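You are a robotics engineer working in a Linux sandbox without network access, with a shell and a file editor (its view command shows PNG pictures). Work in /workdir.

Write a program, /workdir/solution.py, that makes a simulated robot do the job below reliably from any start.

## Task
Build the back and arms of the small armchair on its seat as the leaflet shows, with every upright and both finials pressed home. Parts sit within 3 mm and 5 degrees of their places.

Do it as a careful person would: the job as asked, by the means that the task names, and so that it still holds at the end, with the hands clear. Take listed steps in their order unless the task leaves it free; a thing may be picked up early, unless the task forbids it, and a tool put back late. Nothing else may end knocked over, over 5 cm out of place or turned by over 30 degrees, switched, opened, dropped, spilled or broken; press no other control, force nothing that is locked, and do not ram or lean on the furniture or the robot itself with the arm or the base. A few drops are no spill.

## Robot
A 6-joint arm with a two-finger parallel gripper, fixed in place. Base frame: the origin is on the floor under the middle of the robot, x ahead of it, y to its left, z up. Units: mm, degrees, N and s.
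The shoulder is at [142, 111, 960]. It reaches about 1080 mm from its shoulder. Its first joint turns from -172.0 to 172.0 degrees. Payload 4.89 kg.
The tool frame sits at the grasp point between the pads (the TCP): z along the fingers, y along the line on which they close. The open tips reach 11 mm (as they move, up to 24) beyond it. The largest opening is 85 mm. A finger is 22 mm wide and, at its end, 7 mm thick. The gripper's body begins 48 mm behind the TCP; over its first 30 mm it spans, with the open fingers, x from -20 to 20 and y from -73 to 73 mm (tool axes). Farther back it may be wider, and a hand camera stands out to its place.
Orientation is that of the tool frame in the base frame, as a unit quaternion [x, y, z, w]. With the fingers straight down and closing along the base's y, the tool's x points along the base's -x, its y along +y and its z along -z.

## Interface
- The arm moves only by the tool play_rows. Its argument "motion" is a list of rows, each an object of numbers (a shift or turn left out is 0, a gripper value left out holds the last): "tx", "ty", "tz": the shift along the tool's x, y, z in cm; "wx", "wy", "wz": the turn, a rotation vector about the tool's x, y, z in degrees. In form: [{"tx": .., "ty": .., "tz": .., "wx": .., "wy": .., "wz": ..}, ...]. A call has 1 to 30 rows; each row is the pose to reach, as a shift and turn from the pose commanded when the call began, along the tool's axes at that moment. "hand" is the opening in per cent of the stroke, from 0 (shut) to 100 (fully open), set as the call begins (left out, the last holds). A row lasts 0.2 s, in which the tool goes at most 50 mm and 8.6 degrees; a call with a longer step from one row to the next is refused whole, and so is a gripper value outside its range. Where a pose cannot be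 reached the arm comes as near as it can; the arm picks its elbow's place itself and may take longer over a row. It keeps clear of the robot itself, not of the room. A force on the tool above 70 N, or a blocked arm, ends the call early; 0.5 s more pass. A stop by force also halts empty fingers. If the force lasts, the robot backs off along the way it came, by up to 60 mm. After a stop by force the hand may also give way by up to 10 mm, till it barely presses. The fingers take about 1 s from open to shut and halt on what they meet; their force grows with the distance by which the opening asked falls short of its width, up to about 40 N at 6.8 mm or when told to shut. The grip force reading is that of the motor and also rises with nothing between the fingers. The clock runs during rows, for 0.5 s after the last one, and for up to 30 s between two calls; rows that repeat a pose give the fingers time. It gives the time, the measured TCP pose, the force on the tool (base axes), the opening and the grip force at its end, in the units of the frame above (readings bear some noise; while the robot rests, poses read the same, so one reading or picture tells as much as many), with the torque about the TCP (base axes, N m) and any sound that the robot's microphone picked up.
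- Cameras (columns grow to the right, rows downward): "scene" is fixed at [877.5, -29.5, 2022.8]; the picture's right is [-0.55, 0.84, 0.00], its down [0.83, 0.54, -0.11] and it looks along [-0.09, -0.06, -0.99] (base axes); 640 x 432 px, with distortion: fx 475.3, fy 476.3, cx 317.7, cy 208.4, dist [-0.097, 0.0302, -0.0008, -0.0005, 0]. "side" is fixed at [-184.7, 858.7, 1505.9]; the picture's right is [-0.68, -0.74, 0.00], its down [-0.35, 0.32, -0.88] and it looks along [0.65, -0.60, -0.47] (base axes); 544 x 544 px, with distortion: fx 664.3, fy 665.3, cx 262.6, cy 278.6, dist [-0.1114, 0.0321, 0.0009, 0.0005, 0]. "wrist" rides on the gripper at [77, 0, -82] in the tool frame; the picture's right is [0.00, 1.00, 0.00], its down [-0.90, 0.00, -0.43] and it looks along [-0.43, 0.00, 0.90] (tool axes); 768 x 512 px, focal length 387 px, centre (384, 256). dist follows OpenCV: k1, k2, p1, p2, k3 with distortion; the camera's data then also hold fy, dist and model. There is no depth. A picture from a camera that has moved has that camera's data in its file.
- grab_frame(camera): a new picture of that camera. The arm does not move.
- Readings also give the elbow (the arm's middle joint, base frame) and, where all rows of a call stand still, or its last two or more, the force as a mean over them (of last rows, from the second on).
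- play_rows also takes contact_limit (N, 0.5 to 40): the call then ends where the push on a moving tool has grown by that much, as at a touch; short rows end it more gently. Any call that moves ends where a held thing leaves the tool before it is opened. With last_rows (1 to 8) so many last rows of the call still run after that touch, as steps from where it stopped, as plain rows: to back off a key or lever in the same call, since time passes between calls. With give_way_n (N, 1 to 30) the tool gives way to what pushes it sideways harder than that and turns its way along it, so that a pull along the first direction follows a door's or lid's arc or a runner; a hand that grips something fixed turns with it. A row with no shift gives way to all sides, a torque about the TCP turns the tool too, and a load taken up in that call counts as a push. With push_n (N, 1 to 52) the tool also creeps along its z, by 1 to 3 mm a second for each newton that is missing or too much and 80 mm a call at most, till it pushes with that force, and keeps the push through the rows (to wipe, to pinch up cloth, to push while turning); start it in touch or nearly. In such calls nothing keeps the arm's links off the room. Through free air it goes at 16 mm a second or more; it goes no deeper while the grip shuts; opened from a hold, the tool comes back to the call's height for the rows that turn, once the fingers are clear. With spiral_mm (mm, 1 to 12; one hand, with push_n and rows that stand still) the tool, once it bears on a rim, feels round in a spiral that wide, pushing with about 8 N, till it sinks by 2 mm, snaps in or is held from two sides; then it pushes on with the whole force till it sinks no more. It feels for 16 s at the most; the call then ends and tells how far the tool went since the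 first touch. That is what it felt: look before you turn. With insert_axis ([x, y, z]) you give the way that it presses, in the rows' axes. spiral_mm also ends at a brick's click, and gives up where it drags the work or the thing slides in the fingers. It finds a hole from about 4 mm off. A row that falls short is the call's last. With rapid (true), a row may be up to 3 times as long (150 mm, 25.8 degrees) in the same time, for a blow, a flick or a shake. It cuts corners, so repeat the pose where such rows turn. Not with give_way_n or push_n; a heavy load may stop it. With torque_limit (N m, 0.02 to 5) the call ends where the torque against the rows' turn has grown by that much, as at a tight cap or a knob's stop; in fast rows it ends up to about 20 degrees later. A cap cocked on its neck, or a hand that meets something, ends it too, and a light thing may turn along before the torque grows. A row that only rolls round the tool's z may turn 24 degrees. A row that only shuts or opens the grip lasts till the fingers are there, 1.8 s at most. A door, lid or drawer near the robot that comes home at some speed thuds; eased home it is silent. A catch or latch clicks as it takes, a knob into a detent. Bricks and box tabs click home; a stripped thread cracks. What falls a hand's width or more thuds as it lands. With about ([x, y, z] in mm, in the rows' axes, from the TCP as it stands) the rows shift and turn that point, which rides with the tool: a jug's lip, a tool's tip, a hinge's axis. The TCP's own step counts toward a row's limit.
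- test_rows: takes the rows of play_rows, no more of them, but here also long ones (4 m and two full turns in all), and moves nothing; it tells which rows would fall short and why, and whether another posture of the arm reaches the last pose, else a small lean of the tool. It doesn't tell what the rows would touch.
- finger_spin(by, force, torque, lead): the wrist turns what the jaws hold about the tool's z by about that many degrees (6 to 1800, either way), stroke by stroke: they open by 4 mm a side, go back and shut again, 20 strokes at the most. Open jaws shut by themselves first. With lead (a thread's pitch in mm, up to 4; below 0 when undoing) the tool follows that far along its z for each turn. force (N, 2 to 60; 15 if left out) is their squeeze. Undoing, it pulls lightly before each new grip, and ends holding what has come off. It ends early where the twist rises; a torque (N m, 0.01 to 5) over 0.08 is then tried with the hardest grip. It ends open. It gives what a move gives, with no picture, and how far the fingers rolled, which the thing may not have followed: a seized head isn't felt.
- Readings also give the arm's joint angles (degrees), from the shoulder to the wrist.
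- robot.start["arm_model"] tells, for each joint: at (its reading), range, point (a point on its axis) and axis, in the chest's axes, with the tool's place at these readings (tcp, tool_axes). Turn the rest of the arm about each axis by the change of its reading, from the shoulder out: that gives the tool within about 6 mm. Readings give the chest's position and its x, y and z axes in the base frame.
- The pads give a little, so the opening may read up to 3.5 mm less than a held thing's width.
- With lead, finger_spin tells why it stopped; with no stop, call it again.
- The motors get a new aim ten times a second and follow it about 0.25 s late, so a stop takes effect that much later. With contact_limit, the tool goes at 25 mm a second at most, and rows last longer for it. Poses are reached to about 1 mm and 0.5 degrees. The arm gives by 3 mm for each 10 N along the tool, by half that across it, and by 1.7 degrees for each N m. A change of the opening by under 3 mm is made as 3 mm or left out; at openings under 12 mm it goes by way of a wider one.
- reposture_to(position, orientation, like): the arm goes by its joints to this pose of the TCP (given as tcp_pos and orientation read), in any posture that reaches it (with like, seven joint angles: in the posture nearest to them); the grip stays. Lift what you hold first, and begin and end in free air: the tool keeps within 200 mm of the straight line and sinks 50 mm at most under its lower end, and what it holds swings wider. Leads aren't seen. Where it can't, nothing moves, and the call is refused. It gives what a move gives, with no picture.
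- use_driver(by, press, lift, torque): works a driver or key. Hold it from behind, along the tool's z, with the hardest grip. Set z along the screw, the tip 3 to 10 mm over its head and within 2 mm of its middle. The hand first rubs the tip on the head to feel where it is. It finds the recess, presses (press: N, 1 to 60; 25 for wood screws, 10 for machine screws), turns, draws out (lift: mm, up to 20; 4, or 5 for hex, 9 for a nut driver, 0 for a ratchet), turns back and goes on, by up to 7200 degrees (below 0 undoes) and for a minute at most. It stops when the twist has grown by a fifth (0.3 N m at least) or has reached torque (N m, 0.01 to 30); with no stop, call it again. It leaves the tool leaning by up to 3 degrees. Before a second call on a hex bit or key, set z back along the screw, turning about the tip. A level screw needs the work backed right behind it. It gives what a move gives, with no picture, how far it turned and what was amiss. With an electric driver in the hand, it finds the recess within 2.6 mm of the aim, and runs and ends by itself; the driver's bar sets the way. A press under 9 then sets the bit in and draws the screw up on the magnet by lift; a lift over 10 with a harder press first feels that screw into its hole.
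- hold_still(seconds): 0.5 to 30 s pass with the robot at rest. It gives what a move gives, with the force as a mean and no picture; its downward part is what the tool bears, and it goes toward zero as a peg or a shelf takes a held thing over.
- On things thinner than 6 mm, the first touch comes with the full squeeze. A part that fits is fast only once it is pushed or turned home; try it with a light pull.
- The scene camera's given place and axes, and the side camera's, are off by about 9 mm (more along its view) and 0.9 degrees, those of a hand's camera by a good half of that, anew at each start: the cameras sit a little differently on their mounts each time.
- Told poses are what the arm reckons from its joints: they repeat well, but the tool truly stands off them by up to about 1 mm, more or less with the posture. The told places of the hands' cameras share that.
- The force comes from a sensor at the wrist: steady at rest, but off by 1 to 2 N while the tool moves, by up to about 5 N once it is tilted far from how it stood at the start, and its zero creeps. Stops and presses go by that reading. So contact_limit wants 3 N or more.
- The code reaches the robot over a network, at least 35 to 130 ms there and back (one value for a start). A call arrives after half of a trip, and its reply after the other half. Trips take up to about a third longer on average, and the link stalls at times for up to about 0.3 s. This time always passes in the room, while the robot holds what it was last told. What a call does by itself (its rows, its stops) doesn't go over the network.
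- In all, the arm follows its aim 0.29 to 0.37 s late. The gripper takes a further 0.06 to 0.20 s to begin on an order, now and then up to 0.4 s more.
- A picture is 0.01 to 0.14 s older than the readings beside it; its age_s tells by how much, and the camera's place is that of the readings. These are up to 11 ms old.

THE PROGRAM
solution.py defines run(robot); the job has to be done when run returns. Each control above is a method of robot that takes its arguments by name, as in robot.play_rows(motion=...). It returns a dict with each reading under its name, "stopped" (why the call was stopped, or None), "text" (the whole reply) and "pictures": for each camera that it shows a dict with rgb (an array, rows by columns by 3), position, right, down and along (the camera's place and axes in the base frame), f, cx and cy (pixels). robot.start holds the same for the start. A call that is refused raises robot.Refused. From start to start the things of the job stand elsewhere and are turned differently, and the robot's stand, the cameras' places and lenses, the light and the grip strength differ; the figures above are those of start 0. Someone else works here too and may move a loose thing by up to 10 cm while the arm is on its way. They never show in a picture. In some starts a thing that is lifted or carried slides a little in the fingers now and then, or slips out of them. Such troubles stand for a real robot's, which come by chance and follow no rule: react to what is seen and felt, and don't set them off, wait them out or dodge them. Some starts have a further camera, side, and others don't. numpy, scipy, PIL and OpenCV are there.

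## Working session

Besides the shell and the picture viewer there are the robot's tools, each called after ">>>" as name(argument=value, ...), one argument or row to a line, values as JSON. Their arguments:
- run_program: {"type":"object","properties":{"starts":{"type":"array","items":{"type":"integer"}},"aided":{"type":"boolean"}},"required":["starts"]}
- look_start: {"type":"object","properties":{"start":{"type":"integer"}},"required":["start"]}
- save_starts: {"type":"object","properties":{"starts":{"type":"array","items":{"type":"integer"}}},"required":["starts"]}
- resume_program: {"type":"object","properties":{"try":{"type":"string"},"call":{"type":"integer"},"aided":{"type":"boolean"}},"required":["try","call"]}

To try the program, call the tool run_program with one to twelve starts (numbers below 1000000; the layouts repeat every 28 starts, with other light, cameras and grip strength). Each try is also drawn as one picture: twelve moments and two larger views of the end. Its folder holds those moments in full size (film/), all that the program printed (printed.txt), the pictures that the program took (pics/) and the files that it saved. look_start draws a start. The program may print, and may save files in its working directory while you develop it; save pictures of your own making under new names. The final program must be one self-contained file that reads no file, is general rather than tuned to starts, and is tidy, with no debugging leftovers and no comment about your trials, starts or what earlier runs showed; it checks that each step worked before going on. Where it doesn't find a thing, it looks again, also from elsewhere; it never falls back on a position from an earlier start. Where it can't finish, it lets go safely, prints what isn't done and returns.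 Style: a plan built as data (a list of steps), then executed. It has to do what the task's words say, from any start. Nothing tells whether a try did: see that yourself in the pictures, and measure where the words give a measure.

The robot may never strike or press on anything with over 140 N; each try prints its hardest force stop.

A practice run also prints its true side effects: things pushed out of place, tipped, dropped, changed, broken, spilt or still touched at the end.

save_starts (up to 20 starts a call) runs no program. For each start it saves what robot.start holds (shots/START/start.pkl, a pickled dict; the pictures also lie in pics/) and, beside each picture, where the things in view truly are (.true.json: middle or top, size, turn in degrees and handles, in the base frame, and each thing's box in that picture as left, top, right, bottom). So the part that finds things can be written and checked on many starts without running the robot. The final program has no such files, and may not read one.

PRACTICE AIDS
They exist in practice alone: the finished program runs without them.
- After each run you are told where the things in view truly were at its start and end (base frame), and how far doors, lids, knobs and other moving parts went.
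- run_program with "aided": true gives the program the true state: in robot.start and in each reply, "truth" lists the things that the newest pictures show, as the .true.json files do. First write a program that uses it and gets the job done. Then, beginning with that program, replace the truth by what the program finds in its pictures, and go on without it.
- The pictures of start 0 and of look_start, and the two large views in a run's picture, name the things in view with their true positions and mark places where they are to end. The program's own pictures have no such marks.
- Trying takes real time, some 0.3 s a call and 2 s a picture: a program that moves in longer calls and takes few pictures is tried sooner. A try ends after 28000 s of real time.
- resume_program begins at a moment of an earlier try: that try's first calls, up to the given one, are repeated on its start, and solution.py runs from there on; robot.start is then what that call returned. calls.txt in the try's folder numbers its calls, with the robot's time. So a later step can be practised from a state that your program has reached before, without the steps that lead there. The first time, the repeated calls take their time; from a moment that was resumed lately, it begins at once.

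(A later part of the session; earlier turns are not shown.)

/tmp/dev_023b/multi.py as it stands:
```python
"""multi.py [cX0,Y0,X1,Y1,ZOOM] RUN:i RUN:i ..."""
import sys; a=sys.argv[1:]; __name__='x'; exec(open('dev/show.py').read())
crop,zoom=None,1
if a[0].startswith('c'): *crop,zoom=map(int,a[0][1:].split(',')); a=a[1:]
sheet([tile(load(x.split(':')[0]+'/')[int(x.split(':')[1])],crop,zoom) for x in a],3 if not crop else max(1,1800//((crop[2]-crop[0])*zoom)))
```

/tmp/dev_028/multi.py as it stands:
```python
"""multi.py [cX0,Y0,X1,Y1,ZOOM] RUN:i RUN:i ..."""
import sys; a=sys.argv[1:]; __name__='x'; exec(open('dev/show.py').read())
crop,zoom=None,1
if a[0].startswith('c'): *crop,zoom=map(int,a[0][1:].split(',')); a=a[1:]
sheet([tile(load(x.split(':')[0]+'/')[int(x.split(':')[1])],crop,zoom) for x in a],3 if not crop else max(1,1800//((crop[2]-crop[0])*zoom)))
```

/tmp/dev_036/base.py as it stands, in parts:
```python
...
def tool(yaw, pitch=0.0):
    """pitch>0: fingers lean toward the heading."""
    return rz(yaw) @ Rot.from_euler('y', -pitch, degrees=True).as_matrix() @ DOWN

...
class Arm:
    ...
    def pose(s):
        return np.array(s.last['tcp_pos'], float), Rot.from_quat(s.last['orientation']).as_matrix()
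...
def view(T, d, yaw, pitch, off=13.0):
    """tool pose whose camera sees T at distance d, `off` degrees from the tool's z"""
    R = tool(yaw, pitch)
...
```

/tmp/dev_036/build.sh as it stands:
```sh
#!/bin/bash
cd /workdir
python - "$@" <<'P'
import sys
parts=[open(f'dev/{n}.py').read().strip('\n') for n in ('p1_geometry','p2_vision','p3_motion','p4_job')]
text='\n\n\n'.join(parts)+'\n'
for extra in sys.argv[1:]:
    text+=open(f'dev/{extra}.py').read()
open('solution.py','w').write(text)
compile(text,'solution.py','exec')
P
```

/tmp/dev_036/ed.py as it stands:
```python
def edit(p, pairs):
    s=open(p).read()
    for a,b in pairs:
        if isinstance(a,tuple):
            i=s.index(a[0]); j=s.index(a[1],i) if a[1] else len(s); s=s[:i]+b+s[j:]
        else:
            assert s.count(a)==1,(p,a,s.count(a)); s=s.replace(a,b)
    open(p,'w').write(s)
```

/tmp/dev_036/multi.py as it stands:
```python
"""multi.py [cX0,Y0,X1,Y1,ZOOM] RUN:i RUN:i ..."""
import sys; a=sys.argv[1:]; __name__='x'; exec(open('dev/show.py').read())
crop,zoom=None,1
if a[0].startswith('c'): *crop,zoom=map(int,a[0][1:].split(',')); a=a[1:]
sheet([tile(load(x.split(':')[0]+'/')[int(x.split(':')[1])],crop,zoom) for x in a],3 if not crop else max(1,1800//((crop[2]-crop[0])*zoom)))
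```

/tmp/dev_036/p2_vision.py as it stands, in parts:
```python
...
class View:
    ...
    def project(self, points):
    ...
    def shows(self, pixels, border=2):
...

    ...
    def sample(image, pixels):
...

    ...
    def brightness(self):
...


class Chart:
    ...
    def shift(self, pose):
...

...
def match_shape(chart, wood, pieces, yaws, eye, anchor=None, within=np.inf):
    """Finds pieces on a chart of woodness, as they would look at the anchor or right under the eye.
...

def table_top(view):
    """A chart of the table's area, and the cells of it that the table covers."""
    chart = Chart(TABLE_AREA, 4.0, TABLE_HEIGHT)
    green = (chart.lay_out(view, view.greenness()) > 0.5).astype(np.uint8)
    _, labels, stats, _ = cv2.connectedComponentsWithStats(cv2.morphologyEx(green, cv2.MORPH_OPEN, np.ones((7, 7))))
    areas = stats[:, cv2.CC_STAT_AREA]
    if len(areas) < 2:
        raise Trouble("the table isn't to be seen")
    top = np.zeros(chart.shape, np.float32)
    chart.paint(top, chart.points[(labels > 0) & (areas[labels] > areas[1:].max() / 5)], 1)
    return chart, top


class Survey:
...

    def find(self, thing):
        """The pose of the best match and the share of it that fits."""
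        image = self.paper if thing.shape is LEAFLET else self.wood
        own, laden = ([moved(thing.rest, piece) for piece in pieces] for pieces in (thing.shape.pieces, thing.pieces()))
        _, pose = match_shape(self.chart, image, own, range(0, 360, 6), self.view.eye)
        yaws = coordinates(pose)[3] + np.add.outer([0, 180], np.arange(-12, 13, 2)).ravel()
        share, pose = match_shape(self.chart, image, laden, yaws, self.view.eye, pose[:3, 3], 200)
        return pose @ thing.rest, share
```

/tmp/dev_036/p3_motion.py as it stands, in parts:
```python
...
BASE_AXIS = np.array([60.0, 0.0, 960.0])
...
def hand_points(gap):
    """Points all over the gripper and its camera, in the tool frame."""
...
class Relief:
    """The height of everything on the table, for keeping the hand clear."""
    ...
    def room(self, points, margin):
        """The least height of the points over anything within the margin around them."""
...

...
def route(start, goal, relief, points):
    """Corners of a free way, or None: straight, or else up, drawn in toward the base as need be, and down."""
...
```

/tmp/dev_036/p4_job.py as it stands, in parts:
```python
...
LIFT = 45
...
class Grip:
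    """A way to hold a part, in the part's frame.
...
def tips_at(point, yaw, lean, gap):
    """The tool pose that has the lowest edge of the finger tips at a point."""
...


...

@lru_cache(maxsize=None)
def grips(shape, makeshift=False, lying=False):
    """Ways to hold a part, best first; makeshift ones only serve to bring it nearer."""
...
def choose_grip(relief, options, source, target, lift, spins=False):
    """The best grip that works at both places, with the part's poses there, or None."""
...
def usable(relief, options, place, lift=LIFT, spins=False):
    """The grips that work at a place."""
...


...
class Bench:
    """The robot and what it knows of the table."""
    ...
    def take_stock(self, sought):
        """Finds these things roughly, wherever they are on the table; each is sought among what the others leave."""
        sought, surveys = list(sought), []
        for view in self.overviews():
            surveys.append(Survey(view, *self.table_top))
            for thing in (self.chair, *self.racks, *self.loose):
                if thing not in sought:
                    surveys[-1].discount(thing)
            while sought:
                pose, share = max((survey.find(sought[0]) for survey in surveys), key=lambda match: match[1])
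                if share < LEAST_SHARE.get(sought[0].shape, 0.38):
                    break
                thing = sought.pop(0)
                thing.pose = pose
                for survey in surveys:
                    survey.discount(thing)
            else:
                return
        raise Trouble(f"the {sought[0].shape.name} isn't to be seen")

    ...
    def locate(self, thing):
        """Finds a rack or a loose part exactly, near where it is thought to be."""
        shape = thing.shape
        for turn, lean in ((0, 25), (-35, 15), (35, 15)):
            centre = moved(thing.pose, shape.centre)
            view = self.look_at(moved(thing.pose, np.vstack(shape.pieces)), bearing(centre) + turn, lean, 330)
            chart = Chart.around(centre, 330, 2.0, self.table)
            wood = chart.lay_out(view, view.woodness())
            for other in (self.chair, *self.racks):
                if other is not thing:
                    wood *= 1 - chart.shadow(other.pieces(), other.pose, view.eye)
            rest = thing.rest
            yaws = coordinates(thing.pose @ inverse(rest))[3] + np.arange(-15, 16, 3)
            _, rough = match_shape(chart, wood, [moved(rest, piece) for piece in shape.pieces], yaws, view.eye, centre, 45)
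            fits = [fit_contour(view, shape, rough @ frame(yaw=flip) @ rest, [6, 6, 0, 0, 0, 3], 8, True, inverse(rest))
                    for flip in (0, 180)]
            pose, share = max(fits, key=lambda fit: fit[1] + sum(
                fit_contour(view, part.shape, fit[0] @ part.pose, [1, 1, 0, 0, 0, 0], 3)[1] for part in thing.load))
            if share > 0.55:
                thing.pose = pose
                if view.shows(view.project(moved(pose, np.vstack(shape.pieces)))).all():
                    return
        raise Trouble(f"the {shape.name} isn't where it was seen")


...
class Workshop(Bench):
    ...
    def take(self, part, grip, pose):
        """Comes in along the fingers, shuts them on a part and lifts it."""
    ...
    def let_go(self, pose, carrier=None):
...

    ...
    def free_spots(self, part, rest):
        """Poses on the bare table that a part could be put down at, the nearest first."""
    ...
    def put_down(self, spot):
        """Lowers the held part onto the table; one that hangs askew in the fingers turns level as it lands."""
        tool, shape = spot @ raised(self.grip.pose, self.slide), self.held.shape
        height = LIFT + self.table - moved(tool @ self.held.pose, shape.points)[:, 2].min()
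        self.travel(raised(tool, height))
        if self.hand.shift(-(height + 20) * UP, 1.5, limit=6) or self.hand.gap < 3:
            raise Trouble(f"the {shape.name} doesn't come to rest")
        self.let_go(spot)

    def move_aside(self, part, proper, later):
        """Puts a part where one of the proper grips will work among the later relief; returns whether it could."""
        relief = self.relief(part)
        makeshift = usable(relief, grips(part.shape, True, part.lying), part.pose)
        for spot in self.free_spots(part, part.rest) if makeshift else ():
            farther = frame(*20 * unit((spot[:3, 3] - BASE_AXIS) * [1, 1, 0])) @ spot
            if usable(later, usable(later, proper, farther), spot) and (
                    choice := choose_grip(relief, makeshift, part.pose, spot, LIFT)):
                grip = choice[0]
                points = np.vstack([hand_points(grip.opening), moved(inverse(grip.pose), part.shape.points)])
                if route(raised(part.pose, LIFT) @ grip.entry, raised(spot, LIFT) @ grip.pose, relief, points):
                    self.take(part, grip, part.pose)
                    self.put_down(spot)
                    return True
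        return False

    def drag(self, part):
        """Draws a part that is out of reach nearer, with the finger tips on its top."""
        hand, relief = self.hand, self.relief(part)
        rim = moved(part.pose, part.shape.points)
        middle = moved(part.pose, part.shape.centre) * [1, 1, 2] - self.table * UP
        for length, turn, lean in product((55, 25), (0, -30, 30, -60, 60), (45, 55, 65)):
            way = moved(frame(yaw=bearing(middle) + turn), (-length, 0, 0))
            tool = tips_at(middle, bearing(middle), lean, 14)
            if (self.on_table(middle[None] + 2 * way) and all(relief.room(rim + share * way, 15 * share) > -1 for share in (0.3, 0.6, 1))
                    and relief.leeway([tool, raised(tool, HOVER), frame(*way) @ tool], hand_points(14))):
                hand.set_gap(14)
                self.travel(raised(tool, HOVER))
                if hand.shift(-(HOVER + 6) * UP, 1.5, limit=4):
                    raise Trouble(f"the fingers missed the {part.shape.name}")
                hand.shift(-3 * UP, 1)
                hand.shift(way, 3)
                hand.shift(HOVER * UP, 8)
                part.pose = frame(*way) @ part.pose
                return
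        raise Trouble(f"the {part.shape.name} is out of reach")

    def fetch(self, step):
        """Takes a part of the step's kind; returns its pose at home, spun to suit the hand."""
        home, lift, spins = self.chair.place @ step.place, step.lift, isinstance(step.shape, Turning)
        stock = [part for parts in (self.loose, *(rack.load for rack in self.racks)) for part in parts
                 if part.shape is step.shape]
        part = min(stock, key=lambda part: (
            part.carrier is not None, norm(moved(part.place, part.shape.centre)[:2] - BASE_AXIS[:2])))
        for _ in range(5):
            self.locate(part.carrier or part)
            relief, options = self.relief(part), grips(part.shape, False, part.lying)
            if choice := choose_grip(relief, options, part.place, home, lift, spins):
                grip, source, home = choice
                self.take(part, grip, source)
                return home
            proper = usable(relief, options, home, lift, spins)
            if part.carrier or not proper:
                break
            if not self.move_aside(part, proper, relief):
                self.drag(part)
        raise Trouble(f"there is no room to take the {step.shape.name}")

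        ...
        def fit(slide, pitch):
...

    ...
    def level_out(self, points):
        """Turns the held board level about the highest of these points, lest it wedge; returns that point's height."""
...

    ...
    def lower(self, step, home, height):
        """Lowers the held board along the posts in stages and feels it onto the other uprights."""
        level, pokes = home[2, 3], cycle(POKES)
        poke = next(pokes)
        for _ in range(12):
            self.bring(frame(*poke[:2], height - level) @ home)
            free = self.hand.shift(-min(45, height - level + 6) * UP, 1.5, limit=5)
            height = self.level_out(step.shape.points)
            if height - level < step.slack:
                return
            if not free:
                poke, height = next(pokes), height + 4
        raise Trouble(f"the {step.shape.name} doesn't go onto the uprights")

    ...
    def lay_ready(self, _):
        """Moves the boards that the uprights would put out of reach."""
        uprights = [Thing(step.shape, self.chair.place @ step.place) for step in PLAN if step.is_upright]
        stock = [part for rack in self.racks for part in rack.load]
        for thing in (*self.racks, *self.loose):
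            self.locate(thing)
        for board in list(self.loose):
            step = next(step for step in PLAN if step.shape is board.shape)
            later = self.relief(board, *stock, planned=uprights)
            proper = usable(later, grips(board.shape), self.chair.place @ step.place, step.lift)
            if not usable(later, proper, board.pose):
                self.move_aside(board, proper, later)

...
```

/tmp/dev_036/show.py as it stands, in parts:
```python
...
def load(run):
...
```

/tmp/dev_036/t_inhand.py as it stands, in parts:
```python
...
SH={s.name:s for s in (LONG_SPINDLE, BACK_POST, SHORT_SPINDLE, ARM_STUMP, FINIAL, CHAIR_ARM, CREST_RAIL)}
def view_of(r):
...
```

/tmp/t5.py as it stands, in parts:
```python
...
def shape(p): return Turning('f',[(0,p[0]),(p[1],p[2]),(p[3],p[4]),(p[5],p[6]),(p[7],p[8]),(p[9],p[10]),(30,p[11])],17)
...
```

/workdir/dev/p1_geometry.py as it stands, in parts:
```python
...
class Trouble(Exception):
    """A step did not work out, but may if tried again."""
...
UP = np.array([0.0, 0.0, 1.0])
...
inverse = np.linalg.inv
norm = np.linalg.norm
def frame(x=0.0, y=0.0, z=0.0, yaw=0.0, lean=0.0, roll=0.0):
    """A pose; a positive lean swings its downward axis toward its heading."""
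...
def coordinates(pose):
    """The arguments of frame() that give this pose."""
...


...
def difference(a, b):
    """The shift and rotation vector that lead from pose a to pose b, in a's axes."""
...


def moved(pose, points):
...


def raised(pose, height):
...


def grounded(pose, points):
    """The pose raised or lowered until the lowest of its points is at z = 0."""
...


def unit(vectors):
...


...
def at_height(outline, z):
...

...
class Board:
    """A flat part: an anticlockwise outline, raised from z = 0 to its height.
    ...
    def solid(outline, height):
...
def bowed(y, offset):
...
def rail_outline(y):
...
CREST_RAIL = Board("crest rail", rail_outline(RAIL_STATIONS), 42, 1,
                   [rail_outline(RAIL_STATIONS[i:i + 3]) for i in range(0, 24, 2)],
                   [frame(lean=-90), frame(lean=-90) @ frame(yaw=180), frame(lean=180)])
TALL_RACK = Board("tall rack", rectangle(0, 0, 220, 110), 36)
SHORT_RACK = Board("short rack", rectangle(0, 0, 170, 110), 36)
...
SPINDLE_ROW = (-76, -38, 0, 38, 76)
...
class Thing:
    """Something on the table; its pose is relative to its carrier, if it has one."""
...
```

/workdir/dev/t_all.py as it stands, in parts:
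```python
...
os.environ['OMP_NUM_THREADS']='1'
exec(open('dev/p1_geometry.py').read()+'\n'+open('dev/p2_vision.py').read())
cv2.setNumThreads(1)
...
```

```bash
cd /workdir && cat dev/tail.py dev/t_inhand.py dev/resume.sh dev/x_drop.py dev/x_par.py dev/x_stop.py; sed -n 1,200p dev/mock.py; ls runs | tail -30
```

```text
# ================================================================ development only
import pickle as _pk, time as _tm, traceback as _tb, inspect as _ins
np.set_printoptions(suppress=True, linewidth=220, precision=1)
_LOG, _S = [], {"truth": None, "n": 0, "calls": 0, "pics": 0, "time": 0}


def _say(*a):
    print(f"[{_S['calls']}]", *a)


def _callers():
    import sys
    f, out = sys._getframe(2), []
    while f and len(out) < 9:
        if not f.f_code.co_name.startswith("<"):
            out.append(f.f_code.co_name)
        f = f.f_back
    return out


class _Spy:
    def __init__(self, robot):
        self.r, self.start = robot, robot.start
        self.Refused = robot.Refused

    def __getattr__(self, name):
        def call(**k):
            out = getattr(self.r, name)(**k)
            _S["calls"] += 1
            _S["time"] = out.get("time", _S["time"])
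            if out.get("truth") is not None:
                _S["truth"] = out["truth"]
            if name == "play_rows":
                opts = {a: round(b, 1) if isinstance(b, float) else b for a, b in k.items() if a not in ("motion", "insert_axis")}
                who = _callers()
                held = _S["shop"].hand.load if "shop" in _S else []
                slid, _S["gap"] = held and abs(out["finger_gap"] - _S.get("gap", 0)) > 0.45, out["finger_gap"]
                if slid or set(who) & {"shift", "set_gap"} or out["stopped"] or out.get("heard") or "reach" in out["text"]:
                    _say("  ", "<".join(who[1:4]), opts or "", np.array(out["tcp_pos"]), "F", np.array(out.get("mean force", out["contact_force"])), "M%.2f" % norm(out["moment"][:2]), "gap", out["finger_gap"], out["finger_force"],
                         (out["stopped"] or "").replace("the force on the tool changed by as much as was asked; the commanded pose now lies on the row's line, as far along as the tool got", "touch"), out.get("heard", ""), out["text"][:250] if "reach" in out["text"] or "spiral" in who else "")
            return out
        return call


def _things():
    t = _S["truth"]
    return t["things"] if isinstance(t, dict) else t or []


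def _true(name, near):
    t = [x for x in _things() if name in x["name"]]
    if not t:
        return ""
    x = min(t, key=lambda x: norm(np.array(x["centre"]) - near))
    return f"true-fit {np.array(x['centre']) - near} yaw {x.get('yaw')} tilt {x.get('tilt')}"


_fit = fit_contour
_pending = []


def _mid(shape):
    return np.r_[(shape.points.max(0) + shape.points.min(0))[:2] / 2, shape.height / 2]


def _record(who, view, shape, pose, out, share):
    _say(f"fit#{len(_LOG)}", who, shape.name, "moved", difference(pose, out), f"share {share:.2f} yaw {coordinates(out)[3]:.1f}", _true(shape.name, moved(out, _mid(shape))))
    _LOG.append(dict(who=who, shape=shape.name, pose=pose, out=out, share=share, told=view.told, cam=view.pose, f=view.focus, c=view.centre, size=view.size, truth=_S["truth"],
                     tool=_S["shop"].hand.place, jpg=cv2.imencode(".jpg", view.rgb.astype(np.uint8)[..., ::-1], [1, 95])[1]))


def fit_contour(view, shape, pose, *a, **k):
    out, share = _fit(view, shape, pose, *a, **k)
    who = _callers()[0]
    if who in ("locate", "see_in_hand", "fit", "post_top"):
        _pending.append((view, shape, out, share))
    elif who != "hop" or share <= 0.6:
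        _record(who, view, shape, pose, out, share)
    return out, share


def _wrap(cls, name, thing_of):
    inner = getattr(cls, name)

    def outer(self, *a, **k):
        thing = thing_of(self, *a)
        before = thing.place
        _pending.clear()
        try:
            return inner(self, *a, **k)
        finally:
            own = [p for p in _pending if p[1] is thing.shape]
            if own:
                own = [p for p in own if p[0] is own[-1][0]]
                view, shape, out, share = min(own, key=lambda p: (round(norm(p[2] - thing.place), 1) > 0, -p[3]))
                _record(name + " " + " ".join(f"{p[3]:.2f}" for p in own[:2]), view, shape, before, out, share)
    setattr(cls, name, outer)


_wrap(Bench, "locate", lambda s, t, *a: t)
_wrap(Workshop, "see_in_hand", lambda s, *a: s.held)
_joint = Workshop.see_hole


def _joint2(self, *a):
    out = _joint(*a)
    _say("joint", out[:2])
    return out


Workshop.see_hole = _joint2
_feel = Workshop.feel_down


def _feel2(self, *a):
    out = _feel(self, *a)
    _say(f"left {out:.1f}")
    return out


Workshop.feel_down = _feel2
_ptop = post_top


def post_top(view, place, guesses):
    _pending.clear()
    out = _ptop(view, place, guesses)
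    _, shape, pose, share = max(_pending, key=lambda p: p[3])
    _record("post_top", view, shape, frame(*place - BACK_POST.height * UP), pose, share)
    return out


_hop = Workshop.hop


def _hop2(self, goal):
    out = _hop(self, goal)
    if not out:
        _say("HOPFAIL", self.hand.place[:3, 3], self.hand.gap)
    return out


Workshop.hop = _hop2
_lev = Workshop.level_out


def _lev2(self, points):
    out = _lev(self, points)
    _say(f"level {out - self.table - (ARM_LEVEL if self.held.shape is CHAIR_ARM else RAIL_LEVEL):.1f}")
    return out


Workshop.level_out = _lev2
_cal = calibrate


def calibrate(views, seat):
    m, s, e = _cal(views, seat)
    _say("calibrated", difference(np.eye(4), m).round(2).tolist(), coordinates(s).round(2).tolist(), round(e, 2))
    return m, s, e


_find = Survey.find


def _find2(self, thing, *a, **k):
    pose, share = _find(self, thing, *a, **k)
    _say("find", thing.shape.name, coordinates(pose), f"{share:.2f}", _true(thing.shape.name, moved(pose, _mid(thing.shape))))
    return pose, share


Survey.find = _find2
_init = Workshop.__init__


def _init2(self, robot):
    _init(self, robot)
    _S["shop"] = self


Workshop.__init__ = _init2
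_tinit = Trouble.__init__


def _tinit2(self, *a):
    _tinit(self, *a)
    _say("TROUBLE", *a, "in", "<".join(_callers()[:4]))


Trouble.__init__ = _tinit2
_run = run
_SHAPES = {s.name: s for s in (LONG_SPINDLE, BACK_POST, SHORT_SPINDLE, ARM_STUMP, FINIAL, CHAIR_ARM, CREST_RAIL, TALL_RACK, SHORT_RACK, SEAT, LEAFLET)}
_STATES = {}


def _dump(t):
    return (t.shape.name, t.pose.tolist(), [_dump(x) for x in t.load])


def _undump(d, carrier=None):
    t = Thing(_SHAPES[d[0]], np.eye(4))
    t.put(np.array(d[1]), carrier)
    for x in d[2]:
        _undump(x, t)
    return t


def _state(s):
    chart, top = s.table_top
    return dict(call=_S["calls"], mount=s.mount.tolist(), table=float(s.table), err=s.scene_error.tolist(), chair=_dump(s.chair), racks=[_dump(r) for r in s.racks],
                leaflet=_dump(s.leaflet), loose=[_dump(b) for b in s.loose], hull=cv2.convexHull(chart.points[top > 0][:, :2].astype(np.float32))[:, 0].tolist())


def _restore(s, d):
    _S["calls"] = d["call"]
    s.mount, s.table, s.scene_error = np.array(d["mount"]), d["table"], np.array(d["err"])
    s.chair, s.leaflet = _undump(d["chair"]), _undump(d["leaflet"])
    s.racks, s.loose = [_undump(x) for x in d["racks"]], [_undump(x) for x in d["loose"]]
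    chart = Chart(TABLE_AREA, 4.0, TABLE_HEIGHT)
    s.table_top = chart, np.zeros(chart.shape, np.float32)
    chart.paint(s.table_top[1], np.array(d["hull"]), 1)


_carry = Workshop.carry_out
_FROM, _UNTIL, _STATE = 0, 99, None


def _carry2(self, step):
    k = PLAN.index(step)
    if k < _FROM or k > _UNTIL:
        return
    if k == _FROM and _STATE:
        _restore(self, _STATE)
    if k:
        _STATES[k] = _state(self)
    _say(f"=== step {k} {step.name} t={_S['time']:.0f}")
    return _carry(self, step)


Workshop.carry_out = _carry2


def run(robot):
    t = _tm.time()
    try:
        _run(_Spy(robot))
    except Exception:
        print(_tb.format_exc())
    _pk.dump(_LOG, open("log.pkl", "wb"))
    _pk.dump(_STATES, open("states.pkl", "wb"))
    print(("." + " " * 1500 + "\n") * 2, end="")
    print("calls", _S["calls"], "real", round(_tm.time() - t), "cpu", round(_tm.process_time()))
import sys,glob,pickle,time
for n in ('p1_geometry','p2_vision'): exec(open(f'dev/{n}.py').read())
np.set_printoptions(suppress=True,linewidth=200,precision=1)
SH={s.name:s for s in (LONG_SPINDLE, BACK_POST, SHORT_SPINDLE, ARM_STUMP, FINIAL, CHAIR_ARM, CREST_RAIL)}
def view_of(r):
    v=View.__new__(View); v.told,v.pose,v.focus,v.centre,v.size=r['told'],r['cam'],r['f'],r['c'],r['size']; v.distortion=np.zeros(5)
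    v.rgb=cv2.imdecode(r['jpg'],1)[...,::-1].astype(np.float32); return v
def records(pat,names):
    for f in sorted(glob.glob(f'runs/{pat}/log.pkl')):
        for i,r in enumerate(pickle.load(open(f,'rb'))):
            if r['who'].startswith('see_in_hand') and r['shape'] in names and r['truth']:
                T=r['truth']; T=T['things'] if isinstance(T,dict) else T
                sh=SH[r['shape']]; mid=np.r_[(sh.points.max(0)+sh.points.min(0))[:2]/2,sh.height/2]
                c=[x for x in T if sh.name in x['name']]
                if c: yield f[5:-8]+f':{i}',r,sh,mid,min(c,key=lambda x:norm(np.array(x['centre'])-moved(r['out'],mid)))
def tilt(p): return np.degrees(np.arccos(min(1,p[2,2])))
#!/bin/bash
# resume.sh RUN STEP [UNTIL] [extras]
cd /workdir
python - $1 $2 ${3:-99} <<'Q'
import sys,glob,pickle
f=glob.glob(f'runs/{sys.argv[1]}/states.pkl')[0]; k=int(sys.argv[2]); d=pickle.load(open(f,'rb'))[k]
open('dev/res.py','w').write(f'\n_FROM, _UNTIL, _STATE = {k}, {sys.argv[3]}, {d!r}\n'); print(f, 'call', d['call'])
Q
shift; shift; shift
dev/build.sh tail res "$@"

import sys as _sys
_glide0 = Hand.glide
_DROP = {"left": _AFTER}
def _glidex(self, goal, step=40, **options):
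    if self.load and self.load[0].shape is _WHAT and "travel" in _callers() and _DROP["left"] is not None:
        a, b = hand_coordinates(self.place), hand_coordinates(goal)
        length = norm(b[:3] - a[:3])
        if length > _DROP["left"]:
            _glide0(self, frame(*(a + (b - a) * _DROP["left"] / length)) @ FINGERS_DOWN, step)
            _DROP["left"] = None
            _say("INJECT", self.place[:3, 3])
            way = (b - a)[:3] / length @ self.place[:3, :3]
            self.play([np.r_[way * 12 * k, 0, 0, 0] for k in range(1, 6)], hand=float(100 * (self.gap + 5) / STROKE))
            self.set_gap(0)
            raise Trouble("injected drop")
        _DROP["left"] -= length
    return _glide0(self, goal, step, **options)
Hand.glide = _glidex
_WHAT, _AFTER = CREST_RAIL, np.random.default_rng(int(_tm.time())).uniform(10, 110)

def _stock_stop(self, sought, inner=Bench.take_stock):
    if self.table_top is not None and _DROP["left"] is None:
        next(self.overviews())
        _say("END", [(t["centre"], t["yaw"], t["tilt"]) for t in _things() if _WHAT.name in t["name"]])
        raise DeadEnd("test")
    return inner(self, sought)
Bench.take_stock = _stock_stop
"""planning only, on the saved starts with true places"""
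import pickle,json,time,sys,os
for n in ('p1_geometry','p2_vision','p3_motion','p4_job'): exec(open(f'dev/{n}.py').read())
np.set_printoptions(suppress=True,linewidth=200,precision=0)
def world(i):
    d=pickle.load(open(f'shots/{i}/start.pkl','rb'))
    T=[]
    for cam in ('scene','side','wrist'):
        f=f'shots/{i}/pics/000_{cam}.true.json'
        if os.path.exists(f):
            for x in json.load(open(f))['things']:
                if not any(y['centre']==x['centre'] for y in T): T.append(x)
    class R: start=d; Refused=KeyError
    s=Workshop(R); v=View(d['pictures']['scene']); s.table_top=table_top(v); sv=Survey(v,*s.table_top)
    by=lambda n:[x for x in T if x['name']==n]
    s.chair.pose,share=sv.find(s.chair); s.leaflet.pose,_=sv.find(s.leaflet)
    if share<0.55 or len(by('back post'))<2 or len(by('arm stump'))<2 or len(by('chair arm'))<2 or not by('curved crest rail'): return None
    for rack,n,off in ((s.racks[0],'back post',84),(s.racks[1],'arm stump',56)):
        c=np.mean([x['centre'] for x in by(n)],0); rack.pose=frame(c[0],c[1],740,by(n)[0]['yaw']+90)@frame(-off)
    sv.discount(s.chair); sv.discount(s.racks[0]); p,sh=sv.find(s.racks[1])
    if sh>0.8:
        s.scene_error=frame(*(s.racks[1].pose-p)[:2,3]); s.chair.pose=s.scene_error@s.chair.pose; s.leaflet.pose=s.scene_error@s.leaflet.pose; s.table_top[0].shift(s.scene_error)
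    s.loose=[Thing(CHAIR_ARM,frame(*x['centre'][:2],740,x['yaw']+90)@frame(89.3)) for x in by('chair arm')]
    x=by('curved crest rail')[0]; s.loose.append(Thing(CREST_RAIL,frame(*x['centre'][:2],740,x['yaw']+90)@frame(-8)))
    return s
OUT=[]
def setpose(h,p,gap=None):
    h.reading=dict(tcp_pos=p[:3,3],orientation=Rotation.from_matrix(p[:3,:3]).as_quat(),finger_gap=h.gap if gap is None else gap,contact_force=[0,0,0])
    return True
Hand.glide=lambda h,g,step=0,**k:setpose(h,g)
def _shift(h,way,step,limit=None):
    setpose(h,frame(*way)@h.place); return not(limit and way[2]<0)
Hand.shift=_shift
Hand.press=lambda *a:True
Hand.lift=lambda h,z:setpose(h,raised(h.place,z))
Hand.set_gap=lambda h,g:setpose(h,h.place,g or h.width)
Bench.look=lambda *a:None
Hand.relax=lambda *a:None
def _locate(s,t):
    c=moved(t.pose,t.shape.centre); s.look_at(moved(t.pose,np.vstack(t.shape.pieces)),bearing(c),25,330)
Bench.locate=_locate
fit_contour=lambda v,sh,p,*a,**k:(p,1)
_take=Workshop.take
def take(s,part,g,pose):
    s.hand.width=g.width; co=coordinates(g.pose@FINGERS_DOWN); sh=part.shape
    r=roomiest(s.relief(part),pose,g.entry,g.opening,LIFT,False)[1]
    OUT.append(str(r)+(f'({co[0] if sh is CHAIR_ARM else co[1]:.0f},{co[3]:.0f},{co[4]:.0f},{g.roll})' if isinstance(sh,Board) else f'({co[4]:.0f})' if sh is FINIAL else '' if g.hinge[2,3]==60 else f'@{g.hinge[2,3]:.0f}'))
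    _take(s,part,g,pose)
Workshop.take=take
def enter(s,step,home):
    OUT[-1]+='/'+str(roomiest(s.relief(),home,s.grip.pose,s.grip.opening,step.lift,False)[1])
    if step.place[2,3]==FOOT and not s.relief().leeway([raised(home@frame(-18),HOLE_DEPTH)@s.grip.pose],hand_points(round(s.grip.width))): OUT[-1]+='T!'
    vp=s.viewpoint(step,home); s.travel(vp)
    s.bring(home)
Workshop.enter=enter
post_top=lambda v,place,g:(1,place)
Workshop.slip_over=lambda s,step,home,tops:enter(s,step,home)
Workshop.lower=lambda *a:None
_drag=Workshop.drag
def drag(s,b):
    p=b.pose; _drag(s,b); OUT.append(f'DRAG{norm(b.pose-p):.0f}')
Workshop.drag=drag
_put=Workshop.put_down
def put(s,spot): OUT[-1]+=f'->{moved(spot,s.held.shape.centre)[:2]}'; _put(s,spot)
Workshop.put_down=put
if __name__=='__main__':
  for i in map(int,sys.argv[1:]):
    s=world(i)
    if s is None: print(i,'hidden'); continue
    t=time.time(); setpose(s.hand,PARKING[0]); OUT.clear(); worst=0
    for step in PLAN[1:]:
        t1=time.time()
        try: step.action(s,step)
        except Trouble as e:
            import traceback; print(i,[f.name for f in traceback.extract_tb(e.__traceback__)],e,OUT,s.hand.place[:3,3])
            OUT.append(f'<{step.name}: {e}>')
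            if s.hand.load: s.held.put(step.place if step.shape else NOWHERE,s.chair)
            setpose(s.hand,PARKING[0])
        worst=max(worst,time.time()-t1)
    print(i,s.chair.pose[:2,3],*OUT,f't={time.time()-t:.0f}/{worst:.0f}',flush=True)
027_start76
028_start56
028_start59
028_start61
028_start63
028_start65
028_start66
028_start67
028_start72
028_start75
028_start77
028_start78
028_start79
035_start5035
035_start5046
035_start5050
035_start5073
035_start5084
035_start5091
035_start5106
035_start5111
035_start5115
035_start5117
035_start61
035_start72
036_start5111
037_start5111
038_start5111
039_start5111
040_start5111
```

```bash
cd /workdir && python - <<'P'
import sys; sys.path.insert(0,'dev')
from ed import edit
edit('dev/p2_vision.py',[
('''def table_top(view):''','''def turned_as_seen(view, pose):
    """A standing rail's pose: its contour is the same either way up, but the spindles' holes tell its underside."""
    upright, row = pose[2, 2] > 0, np.array(SPINDLE_ROW)
    holes, wood = (view.sample(view.brightness(), view.project(moved(pose, at_height(bowed(y, 0), z))))
                   for y, z in product((row, row + 19), [CREST_RAIL.height * upright]))
    return pose @ frame(z=CREST_RAIL.height, roll=180) if (np.median(holes / wood) < 0.7) == upright else pose


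def table_top(view):'''),
])
edit('dev/p4_job.py',[
('''@lru_cache(maxsize=None)
def grips(''','''def tipping_grips(rest):
    """Ways to hold the rail from above as it rests, so that it can be turned about its length."""
    for y, yaw, lean in product((0, -30, 30), (-90, 90), range(-45, 46, 15)):
        section = moved(rest, Board.solid(rail_outline(np.array([y])), CREST_RAIL.height))
        point, width = (*section.mean(axis=0)[:2], section[:, 2].max() - 15), np.ptp(section[:, 0])
        yield Grip(inverse(rest) @ tips_at(point, yaw, lean, width), inverse(rest) @ frame(*point, yaw), width,
                   abs(y) / 10 + abs(lean) / 15)


@lru_cache(maxsize=None)
def grips('''),
(('''            rest = thing.rest
            yaws =''','''            pose, share = max(fits, key=lambda fit: fit[1] + sum('''),
'''            yaws, fits = coordinates(thing.pose @ inverse(thing.rest))[3] + np.arange(-15, 16, 3), []
            for rest in shape.rests if shape is CREST_RAIL else (thing.rest, frame(yaw=180) @ thing.rest):
                pieces = [moved(rest, piece) for piece in shape.pieces]
                _, rough = match_shape(chart, wood, pieces, yaws, view.eye, centre, 45)
                fits.append(fit_contour(view, shape, rough @ rest, [6, 6, 0, 0, 0, 3], 8, True, inverse(rest)))
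'''),
('''                thing.pose = pose
                if view.shows(''','''                thing.pose = turned_as_seen(view, pose) if shape is CREST_RAIL and abs(pose[2, 2]) > 0.7 else pose
                if view.shows('''),
('''            raise Trouble(f"the {shape.name} doesn't come to rest")
        self.let_go(spot)
''','''            raise Trouble(f"the {shape.name} doesn't come to rest")
        self.hand.shift(8 * abs(tool[2, 1]) * UP, 2)  # room for a lower finger to open
        self.let_go(spot)
'''),
(('''    def move_aside(self''','''    def drag(self, part):'''),
'''    def relocate(self, part, options, spots):
        """Puts a part down at the first spot that one of these grips can take it to; returns whether it could."""
        relief = self.relief(part)
        options = usable(relief, options, part.pose)
        for spot in spots if options else ():
            if choice := choose_grip(relief, options, part.pose, spot, LIFT):
                grip = choice[0]
                points = np.vstack([hand_points(grip.opening), moved(inverse(grip.pose), part.shape.points)])
                if route(raised(part.pose, LIFT) @ grip.entry, raised(spot, LIFT) @ grip.pose, relief, points):
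                    self.take(part, grip, part.pose)
                    self.put_down(spot)
                    return True
        return False

    def move_aside(self, part, proper, later):
        """Puts a part where one of the proper grips will work among the later relief; returns whether it could."""
        def serves(spot):
            farther = frame(*20 * unit((spot[:3, 3] - BASE_AXIS) * [1, 1, 0])) @ spot
            return usable(later, usable(later, proper, farther), spot)

        return self.relocate(part, grips(part.shape, True, part.lying), filter(serves, self.free_spots(part, part.rest)))

'''),
('''        middle = moved(part.pose, part.shape.centre) * [1, 1, 2] - self.table * UP
''','''        middle = moved(part.pose, part.shape.centre)
        middle -= Relief(self.table, [part]).room(middle[None], 6) * UP
'''),
('''    def fetch(self, step):''','''    def find(self, thing):
        """Locates a thing; a rail that has fallen over is tipped from side to side until it stands."""
        for _ in range(7):
            self.locate(thing)
            if thing.shape is not CREST_RAIL or not thing.lying:
                return
            poised = raised(grounded(frame(lean=60) @ thing.rest, thing.shape.points), 12)
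            if not self.relocate(thing, tipping_grips(thing.rest), self.free_spots(thing, poised)):
                self.drag(thing)
        raise Trouble("the crest rail can't be stood up")

    def fetch(self, step):'''),
('''            self.locate(part.carrier or part)''','''            self.find(part.carrier or part)'''),
('''        for thing in (*self.racks, *self.loose):
            self.locate(thing)''','''        for thing in (*self.racks, *self.loose):
            self.find(thing)'''),
('self.level_out(step.shape.points)','self.level_out(step.shape.rim)'),
])
P
dev/build.sh && cat > dev/t_locate.py <<'P'
import sys
exec(open('dev/t_inhand.py').read())
for n in ('p3_motion','p4_job'): exec(open(f'dev/{n}.py').read())
SH.update({s.name:s for s in (TALL_RACK,SHORT_RACK)})
class R: start={}
pat,names=sys.argv[1],sys.argv[2].split(',')
for f in sorted(glob.glob(f'runs/{pat}/log.pkl')):
    st=pickle.load(open(f.replace('log.pkl','states.pkl'),'rb'))
    for i,r in enumerate(pickle.load(open(f,'rb'))):
        if r['who'].startswith('locate') and r['shape'] in names:
            sh=SH[r['shape']]; v=view_of(r); b=Bench(R); b.table=next(iter(st.values()))['table']
            b.look_at=lambda *a:v
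            t=Thing(sh,r['pose']); shares=[]
            _f=fit_contour
            def fit_contour(*a,**k):
                o=_f(*a,**k); shares.append(round(o[1],2)); return o
            t0=time.time()
            try: b.locate(t); res=difference(r['out'],t.pose)
            except Trouble as e: res=e
            fit_contour=_f
            T=r['truth']; T=(T['things'] if isinstance(T,dict) else T) or []
            tr=[(x['centre'],x['yaw'],x['tilt']) for x in T if sh.name in x['name']]
            print(f[5:-8],i,r['who'],sh.name,res,shares[:4],f'{time.time()-t0:.1f}s',tr if sh is CREST_RAIL else '')
P
python dev/t_locate.py '03[5-9]_*' 'crest rail'; python dev/t_locate.py '040_*' 'crest rail'
```

```text
035_start5035 4 locate 1.00 0.05 crest rail [-0.1 -0.4  0.   0.   0.  -0. ] [np.float64(0.94), np.float64(0.14), np.float64(0.45), np.float64(0.16)] 1.1s [([809.0, 389.0, 761.0], -14.0, 0)]
035_start5035 71 locate 1.00 0.06 crest rail [-0.3 -0.1  0.   0.   0.  -0. ] [np.float64(0.93), np.float64(0.12), np.float64(0.57), np.float64(0.17)] 0.8s [([809.0, 389.0, 761.0], -14.0, 0)]
035_start5046 4 locate 0.91 0.07 crest rail [ 0. -0.  0.  0.  0. -0.] [np.float64(0.86), np.float64(0.16), np.float64(0.43), np.float64(0.21)] 0.7s [([705.0, 303.0, 761.0], -6.0, 0)]
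035_start5046 72 locate 1.00 0.09 crest rail [ 0.1 -0.3  0.   0.   0.  -0.1] [np.float64(0.92), np.float64(0.21), np.float64(0.49), np.float64(0.15)] 0.6s [([705.0, 303.0, 761.0], -6.0, 0)]
035_start5050 4 locate 1.00 0.10 crest rail [ 0.2 -0.1  0.   0.   0.  -0.1] [np.float64(0.95), np.float64(0.22), np.float64(0.49), np.float64(0.17)] 0.6s [([800.0, 282.0, 761.0], -161.0, 0)]
035_start5050 72 locate 1.00 0.09 crest rail [ 0.1 -0.   0.   0.   0.   0. ] [np.float64(0.91), np.float64(0.21), np.float64(0.47), np.float64(0.19)] 0.6s [([800.0, 282.0, 761.0], -161.0, 0)]
035_start5050 76 locate 1.00 0.13 crest rail [-0. -0.  0.  0.  0. -0.] [np.float64(0.92), np.float64(0.19), np.float64(0.48), np.float64(0.15)] 0.6s [([845.0, 304.0, 761.0], -162.0, 0)]
035_start5073 4 locate 0.80 0.18 crest rail [-0.2 -0.3  0.   0.   0.  -0. ] [np.float64(0.74), np.float64(0.22), np.float64(0.11), np.float64(0.13)] 0.6s [([693.0, 484.0, 761.0], -169.0, 0)]
035_start5073 72 locate 0.99 0.14 crest rail [-0.2  0.4  0.   0.   0.   0.1] [np.float64(0.93), np.float64(0.22), np.float64(0.17), np.float64(0.21)] 0.9s [([693.0, 484.0, 761.0], -169.0, 0)]
035_start5084 4 locate 0.97 0.17 crest rail [-0.3  0.   0.   0.   0.   0.1] [np.float64(0.9), np.float64(0.25), np.float64(0.19), np.float64(0.32)] 0.9s [([814.0, 292.0, 761.0], -176.0, 0)]
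035_start5084 78 locate 0.99 0.12 crest rail [-0.  -0.1  0.   0.   0.  -0.1] [np.float64(0.98), np.float64(0.19), np.float64(0.1), np.float64(0.12)] 0.7s [([723.0, 278.0, 761.0], 53.0, 0)]
035_start5091 4 locate 1.00 0.10 crest rail [ 0.3 -0.1  0.   0.   0.  -0.1] [np.float64(0.93), np.float64(0.15), np.float64(0.27), np.float64(0.13)] 0.8s [([809.0, 389.0, 761.0], -14.0, 0)]
035_start5091 70 locate 1.00 0.09 crest rail [0.1 0.2 0.  0.  0.  0. ] [np.float64(0.95), np.float64(0.15), np.float64(0.6), np.float64(0.18)] 0.7s [([809.0, 389.0, 761.0], -14.0, 0)]
035_start5106 4 locate 0.99 0.10 crest rail [-0.1 -0.2  0.   0.   0.  -0.1] [np.float64(0.99), np.float64(0.2), np.float64(0.49), np.float64(0.19)] 0.9s [([800.0, 282.0, 761.0], -161.0, 0)]
035_start5106 81 locate 1.00 0.10 crest rail [-0.  -0.1  0.   0.   0.  -0.1] [np.float64(1.0), np.float64(0.26), np.float64(0.49), np.float64(0.18)] 0.6s [([800.0, 282.0, 761.0], -161.0, 0)]
035_start5106 85 locate 0.27 0.12 crest rail [ 0.6  5.8 36.3  1.7 90.  -1.7] [np.float64(0.22), np.float64(0.72), np.float64(0.3), np.float64(0.25)] 0.9s [([796.0, 214.0, 768.0], 178.0, 90)]
035_start5106 88 locate 0.23 0.13 crest rail [-0.2 16.5 36.3 -0.3 90.   0.3] [np.float64(0.19), np.float64(0.77), np.float64(0.39), np.float64(0.23)] 0.6s [([796.0, 214.0, 768.0], 178.0, 90)]
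035_start5106 91 locate 0.27 0.12 crest rail [ 0.5  6.4 36.3  1.7 90.  -1.7] [np.float64(0.2), np.float64(0.75), np.float64(0.36), np.float64(0.15)] 0.6s [([796.0, 214.0, 768.0], 178.0, 90)]
035_start5106 94 locate 0.23 0.12 crest rail [ 0.4  6.1 36.3  1.3 90.  -1.3] [np.float64(0.23), np.float64(0.77), np.float64(0.34), np.float64(0.2)] 0.7s [([796.0, 214.0, 768.0], 178.0, 90)]
035_start5106 97 locate 0.28 0.14 crest rail [ 0.7 14.2 36.3 -1.  90.   1. ] [np.float64(0.24), np.float64(0.75), np.float64(0.37), np.float64(0.25)] 1.0s [([796.0, 214.0, 768.0], 178.0, 90)]
035_start5111 4 locate 1.00 0.08 crest rail [0.2 0.3 0.  0.  0.  0. ] [np.float64(0.92), np.float64(0.18), np.float64(0.48), np.float64(0.16)] 0.6s [([790.0, 433.0, 761.0], 4.0, 0)]
035_start5111 71 locate 1.00 0.04 crest rail [ 0.1  0.1  0.   0.   0.  -0. ] [np.float64(0.9), np.float64(0.19), np.float64(0.54), np.float64(0.1)] 0.7s [([790.0, 433.0, 761.0], 4.0, 0)]
035_start5115 4 locate 0.96 0.12 crest rail [-0.1  0.3  0.   0.   0.   0.1] [np.float64(0.93), np.float64(0.24), np.float64(0.2), np.float64(0.18)] 0.8s [([808.0, 427.0, 761.0], -170.0, 0)]
035_start5115 70 locate 1.00 0.12 crest rail [-0.  -0.1  0.   0.   0.  -0. ] [np.float64(0.96), np.float64(0.19), np.float64(0.15), np.float64(0.2)] 0.8s [([808.0, 427.0, 761.0], -170.0, 0)]
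035_start5117 4 locate 1.00 0.08 crest rail [ 0.1 -0.4  0.   0.   0.  -0.1] [np.float64(1.0), np.float64(0.23), np.float64(0.59), np.float64(0.17)] 0.6s [([888.0, 337.0, 761.0], -149.0, 0)]
035_start5117 74 locate 1.00 0.04 crest rail [ 0.1 -0.2  0.   0.   0.  -0.1] [np.float64(1.0), np.float64(0.23), np.float64(0.59), np.float64(0.18)] 0.6s [([888.0, 337.0, 761.0], -149.0, 0)]
035_start5117 76 locate 0.98 0.10 crest rail [-0.1  0.2  0.   0.   0.   0. ] [np.float64(0.97), np.float64(0.22), np.float64(0.12), np.float64(0.09)] 0.6s [([764.0, 319.0, 761.0], 55.0, 0)]
035_start61 4 locate 0.80 0.13 crest rail [-0.2  0.1  0.   0.   0.   0. ] [np.float64(0.7), np.float64(0.21), np.float64(0.16), np.float64(0.18)] 0.6s [([693.0, 484.0, 761.0], -169.0, 0)]
035_start61 72 locate 1.00 0.14 crest rail [-0.   0.1  0.   0.   0.   0. ] [np.float64(0.87), np.float64(0.21), np.float64(0.11), np.float64(0.18)] 0.8s [([693.0, 484.0, 761.0], -169.0, 0)]
035_start72 4 locate 0.96 0.17 crest rail [-0.2  0.1  0.   0.   0.   0.1] [np.float64(0.87), np.float64(0.19), np.float64(0.14), np.float64(0.13)] 0.8s [([814.0, 292.0, 761.0], -176.0, 0)]
035_start72 79 locate 1.00 0.14 crest rail [-0.1 -0.1  0.   0.   0.  -0.1] [np.float64(0.88), np.float64(0.11), np.float64(0.48), np.float64(0.14)] 0.8s [([800.0, 356.0, 761.0], -4.0, 0)]
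037_start5111 2 locate 1.00 0.08 crest rail [ 0.2  0.   0.   0.   0.  -0. ] [np.float64(0.9), np.float64(0.23), np.float64(0.49), np.float64(0.18)] 0.8s [([790.0, 433.0, 761.0], 4.0, 0)]
038_start5111 2 locate 0.99 0.09 crest rail [ 0.2  0.1  0.   0.   0.  -0.1] [np.float64(0.9), np.float64(0.2), np.float64(0.48), np.float64(0.11)] 0.8s [([790.0, 433.0, 761.0], 4.0, 0)]
039_start5111 2 locate 0.98 0.08 crest rail [ 0.3  0.   0.   0.   0.  -0.1] [np.float64(0.88), np.float64(0.16), np.float64(0.49), np.float64(0.16)] 0.8s [([790.0, 433.0, 761.0], 4.0, 0)]
040_start5111 2 locate 1.00 0.08 crest rail [ 0.3 -1.3  0.   0.   0.  -0.3] [np.float64(0.88), np.float64(0.18), np.float64(0.5), np.float64(0.16)] 0.6s [([790.0, 433.0, 761.0], 4.0, 0)]
```

```bash
cd /workdir && cat > /tmp/t_sil.py <<'P'
import sys,importlib.util
exec(open('dev/t_inhand.py').read())
SH.update({s.name:s for s in (TALL_RACK,SHORT_RACK)})
old={}
for n in ('p1_geometry','p2_vision'): exec(open(f'/tmp/dev_036/{n}.py').read(),old)
OS={old[k].name:old[k] for k in ('CHAIR_ARM','CREST_RAIL','TALL_RACK','SHORT_RACK')}
import collections
res=collections.defaultdict(list)
for f in sorted(glob.glob('runs/035_*/log.pkl')):
    for i,r in enumerate(pickle.load(open(f,'rb'))):
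        who=r['who'].split()[0]
        if r['shape'] in OS and who in('locate','see_in_hand','confirm','thread'):
            v=view_of(r); on=who in('locate','confirm'); sp=[6,6,0,0,0,3] if on else [2,0.5,0,0.3,1.5,0.3] if who=='see_in_hand' else [2,2,0,0,0,0.5]
            a,sa=old['fit_contour'](v,OS[r['shape']],r['out'],sp,8,on); b,sb=fit_contour(v,SH[r['shape']],r['out'],sp,8,on)
            d=difference(a,b); res[who,r['shape']].append((r['share'],sa,sb,norm(d[:3]),norm(d[3:])))
np.set_printoptions(precision=2)
for k,x in res.items(): x=np.array(x); print(k,len(x),'mean',x.mean(0),'max',x[:,3:].max(0),'worst share diff',(x[:,2]-x[:,1]).min().round(2))
P
python /tmp/t_sil.py; python dev/multi.py 035_start5106:85 035_start5106:88
```

```text
('locate', 'tall rack') 96 mean [0.83 0.79 0.79 0.04 0.02] max [0.13 0.15] worst share diff -0.03
('locate', 'short rack') 82 mean [0.88 0.86 0.87 0.02 0.01] max [0.07 0.06] worst share diff -0.01
('locate', 'chair arm') 54 mean [0.98 0.95 0.95 0.09 0.02] max [0.66 0.07] worst share diff -0.03
('locate', 'crest rail') 31 mean [0.86 0.8  0.8  0.25 0.09] max [4.55 1.28] worst share diff -0.03
('confirm', 'chair arm') 27 mean [1.   0.98 0.98 0.18 0.01] max [4.39 0.04] worst share diff -0.03
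('see_in_hand', 'chair arm') 138 mean [0.97 0.97 0.97 0.12 0.01] max [1.95 0.06] worst share diff -0.05
('thread', 'chair arm') 24 mean [0.92 0.92 0.92 0.02 0.  ] max [0.09 0.03] worst share diff -0.0
('confirm', 'crest rail') 16 mean [0.98 0.86 0.87 0.23 0.06] max [1.95 0.4 ] worst share diff -0.01
('see_in_hand', 'crest rail') 36 mean [0.91 0.91 0.91 0.04 0.03] max [0.08 0.08] worst share diff -0.03
('thread', 'crest rail') 11 mean [0.9  0.9  0.9  0.19 0.04] max [0.33 0.08] worst share diff -0.03
```

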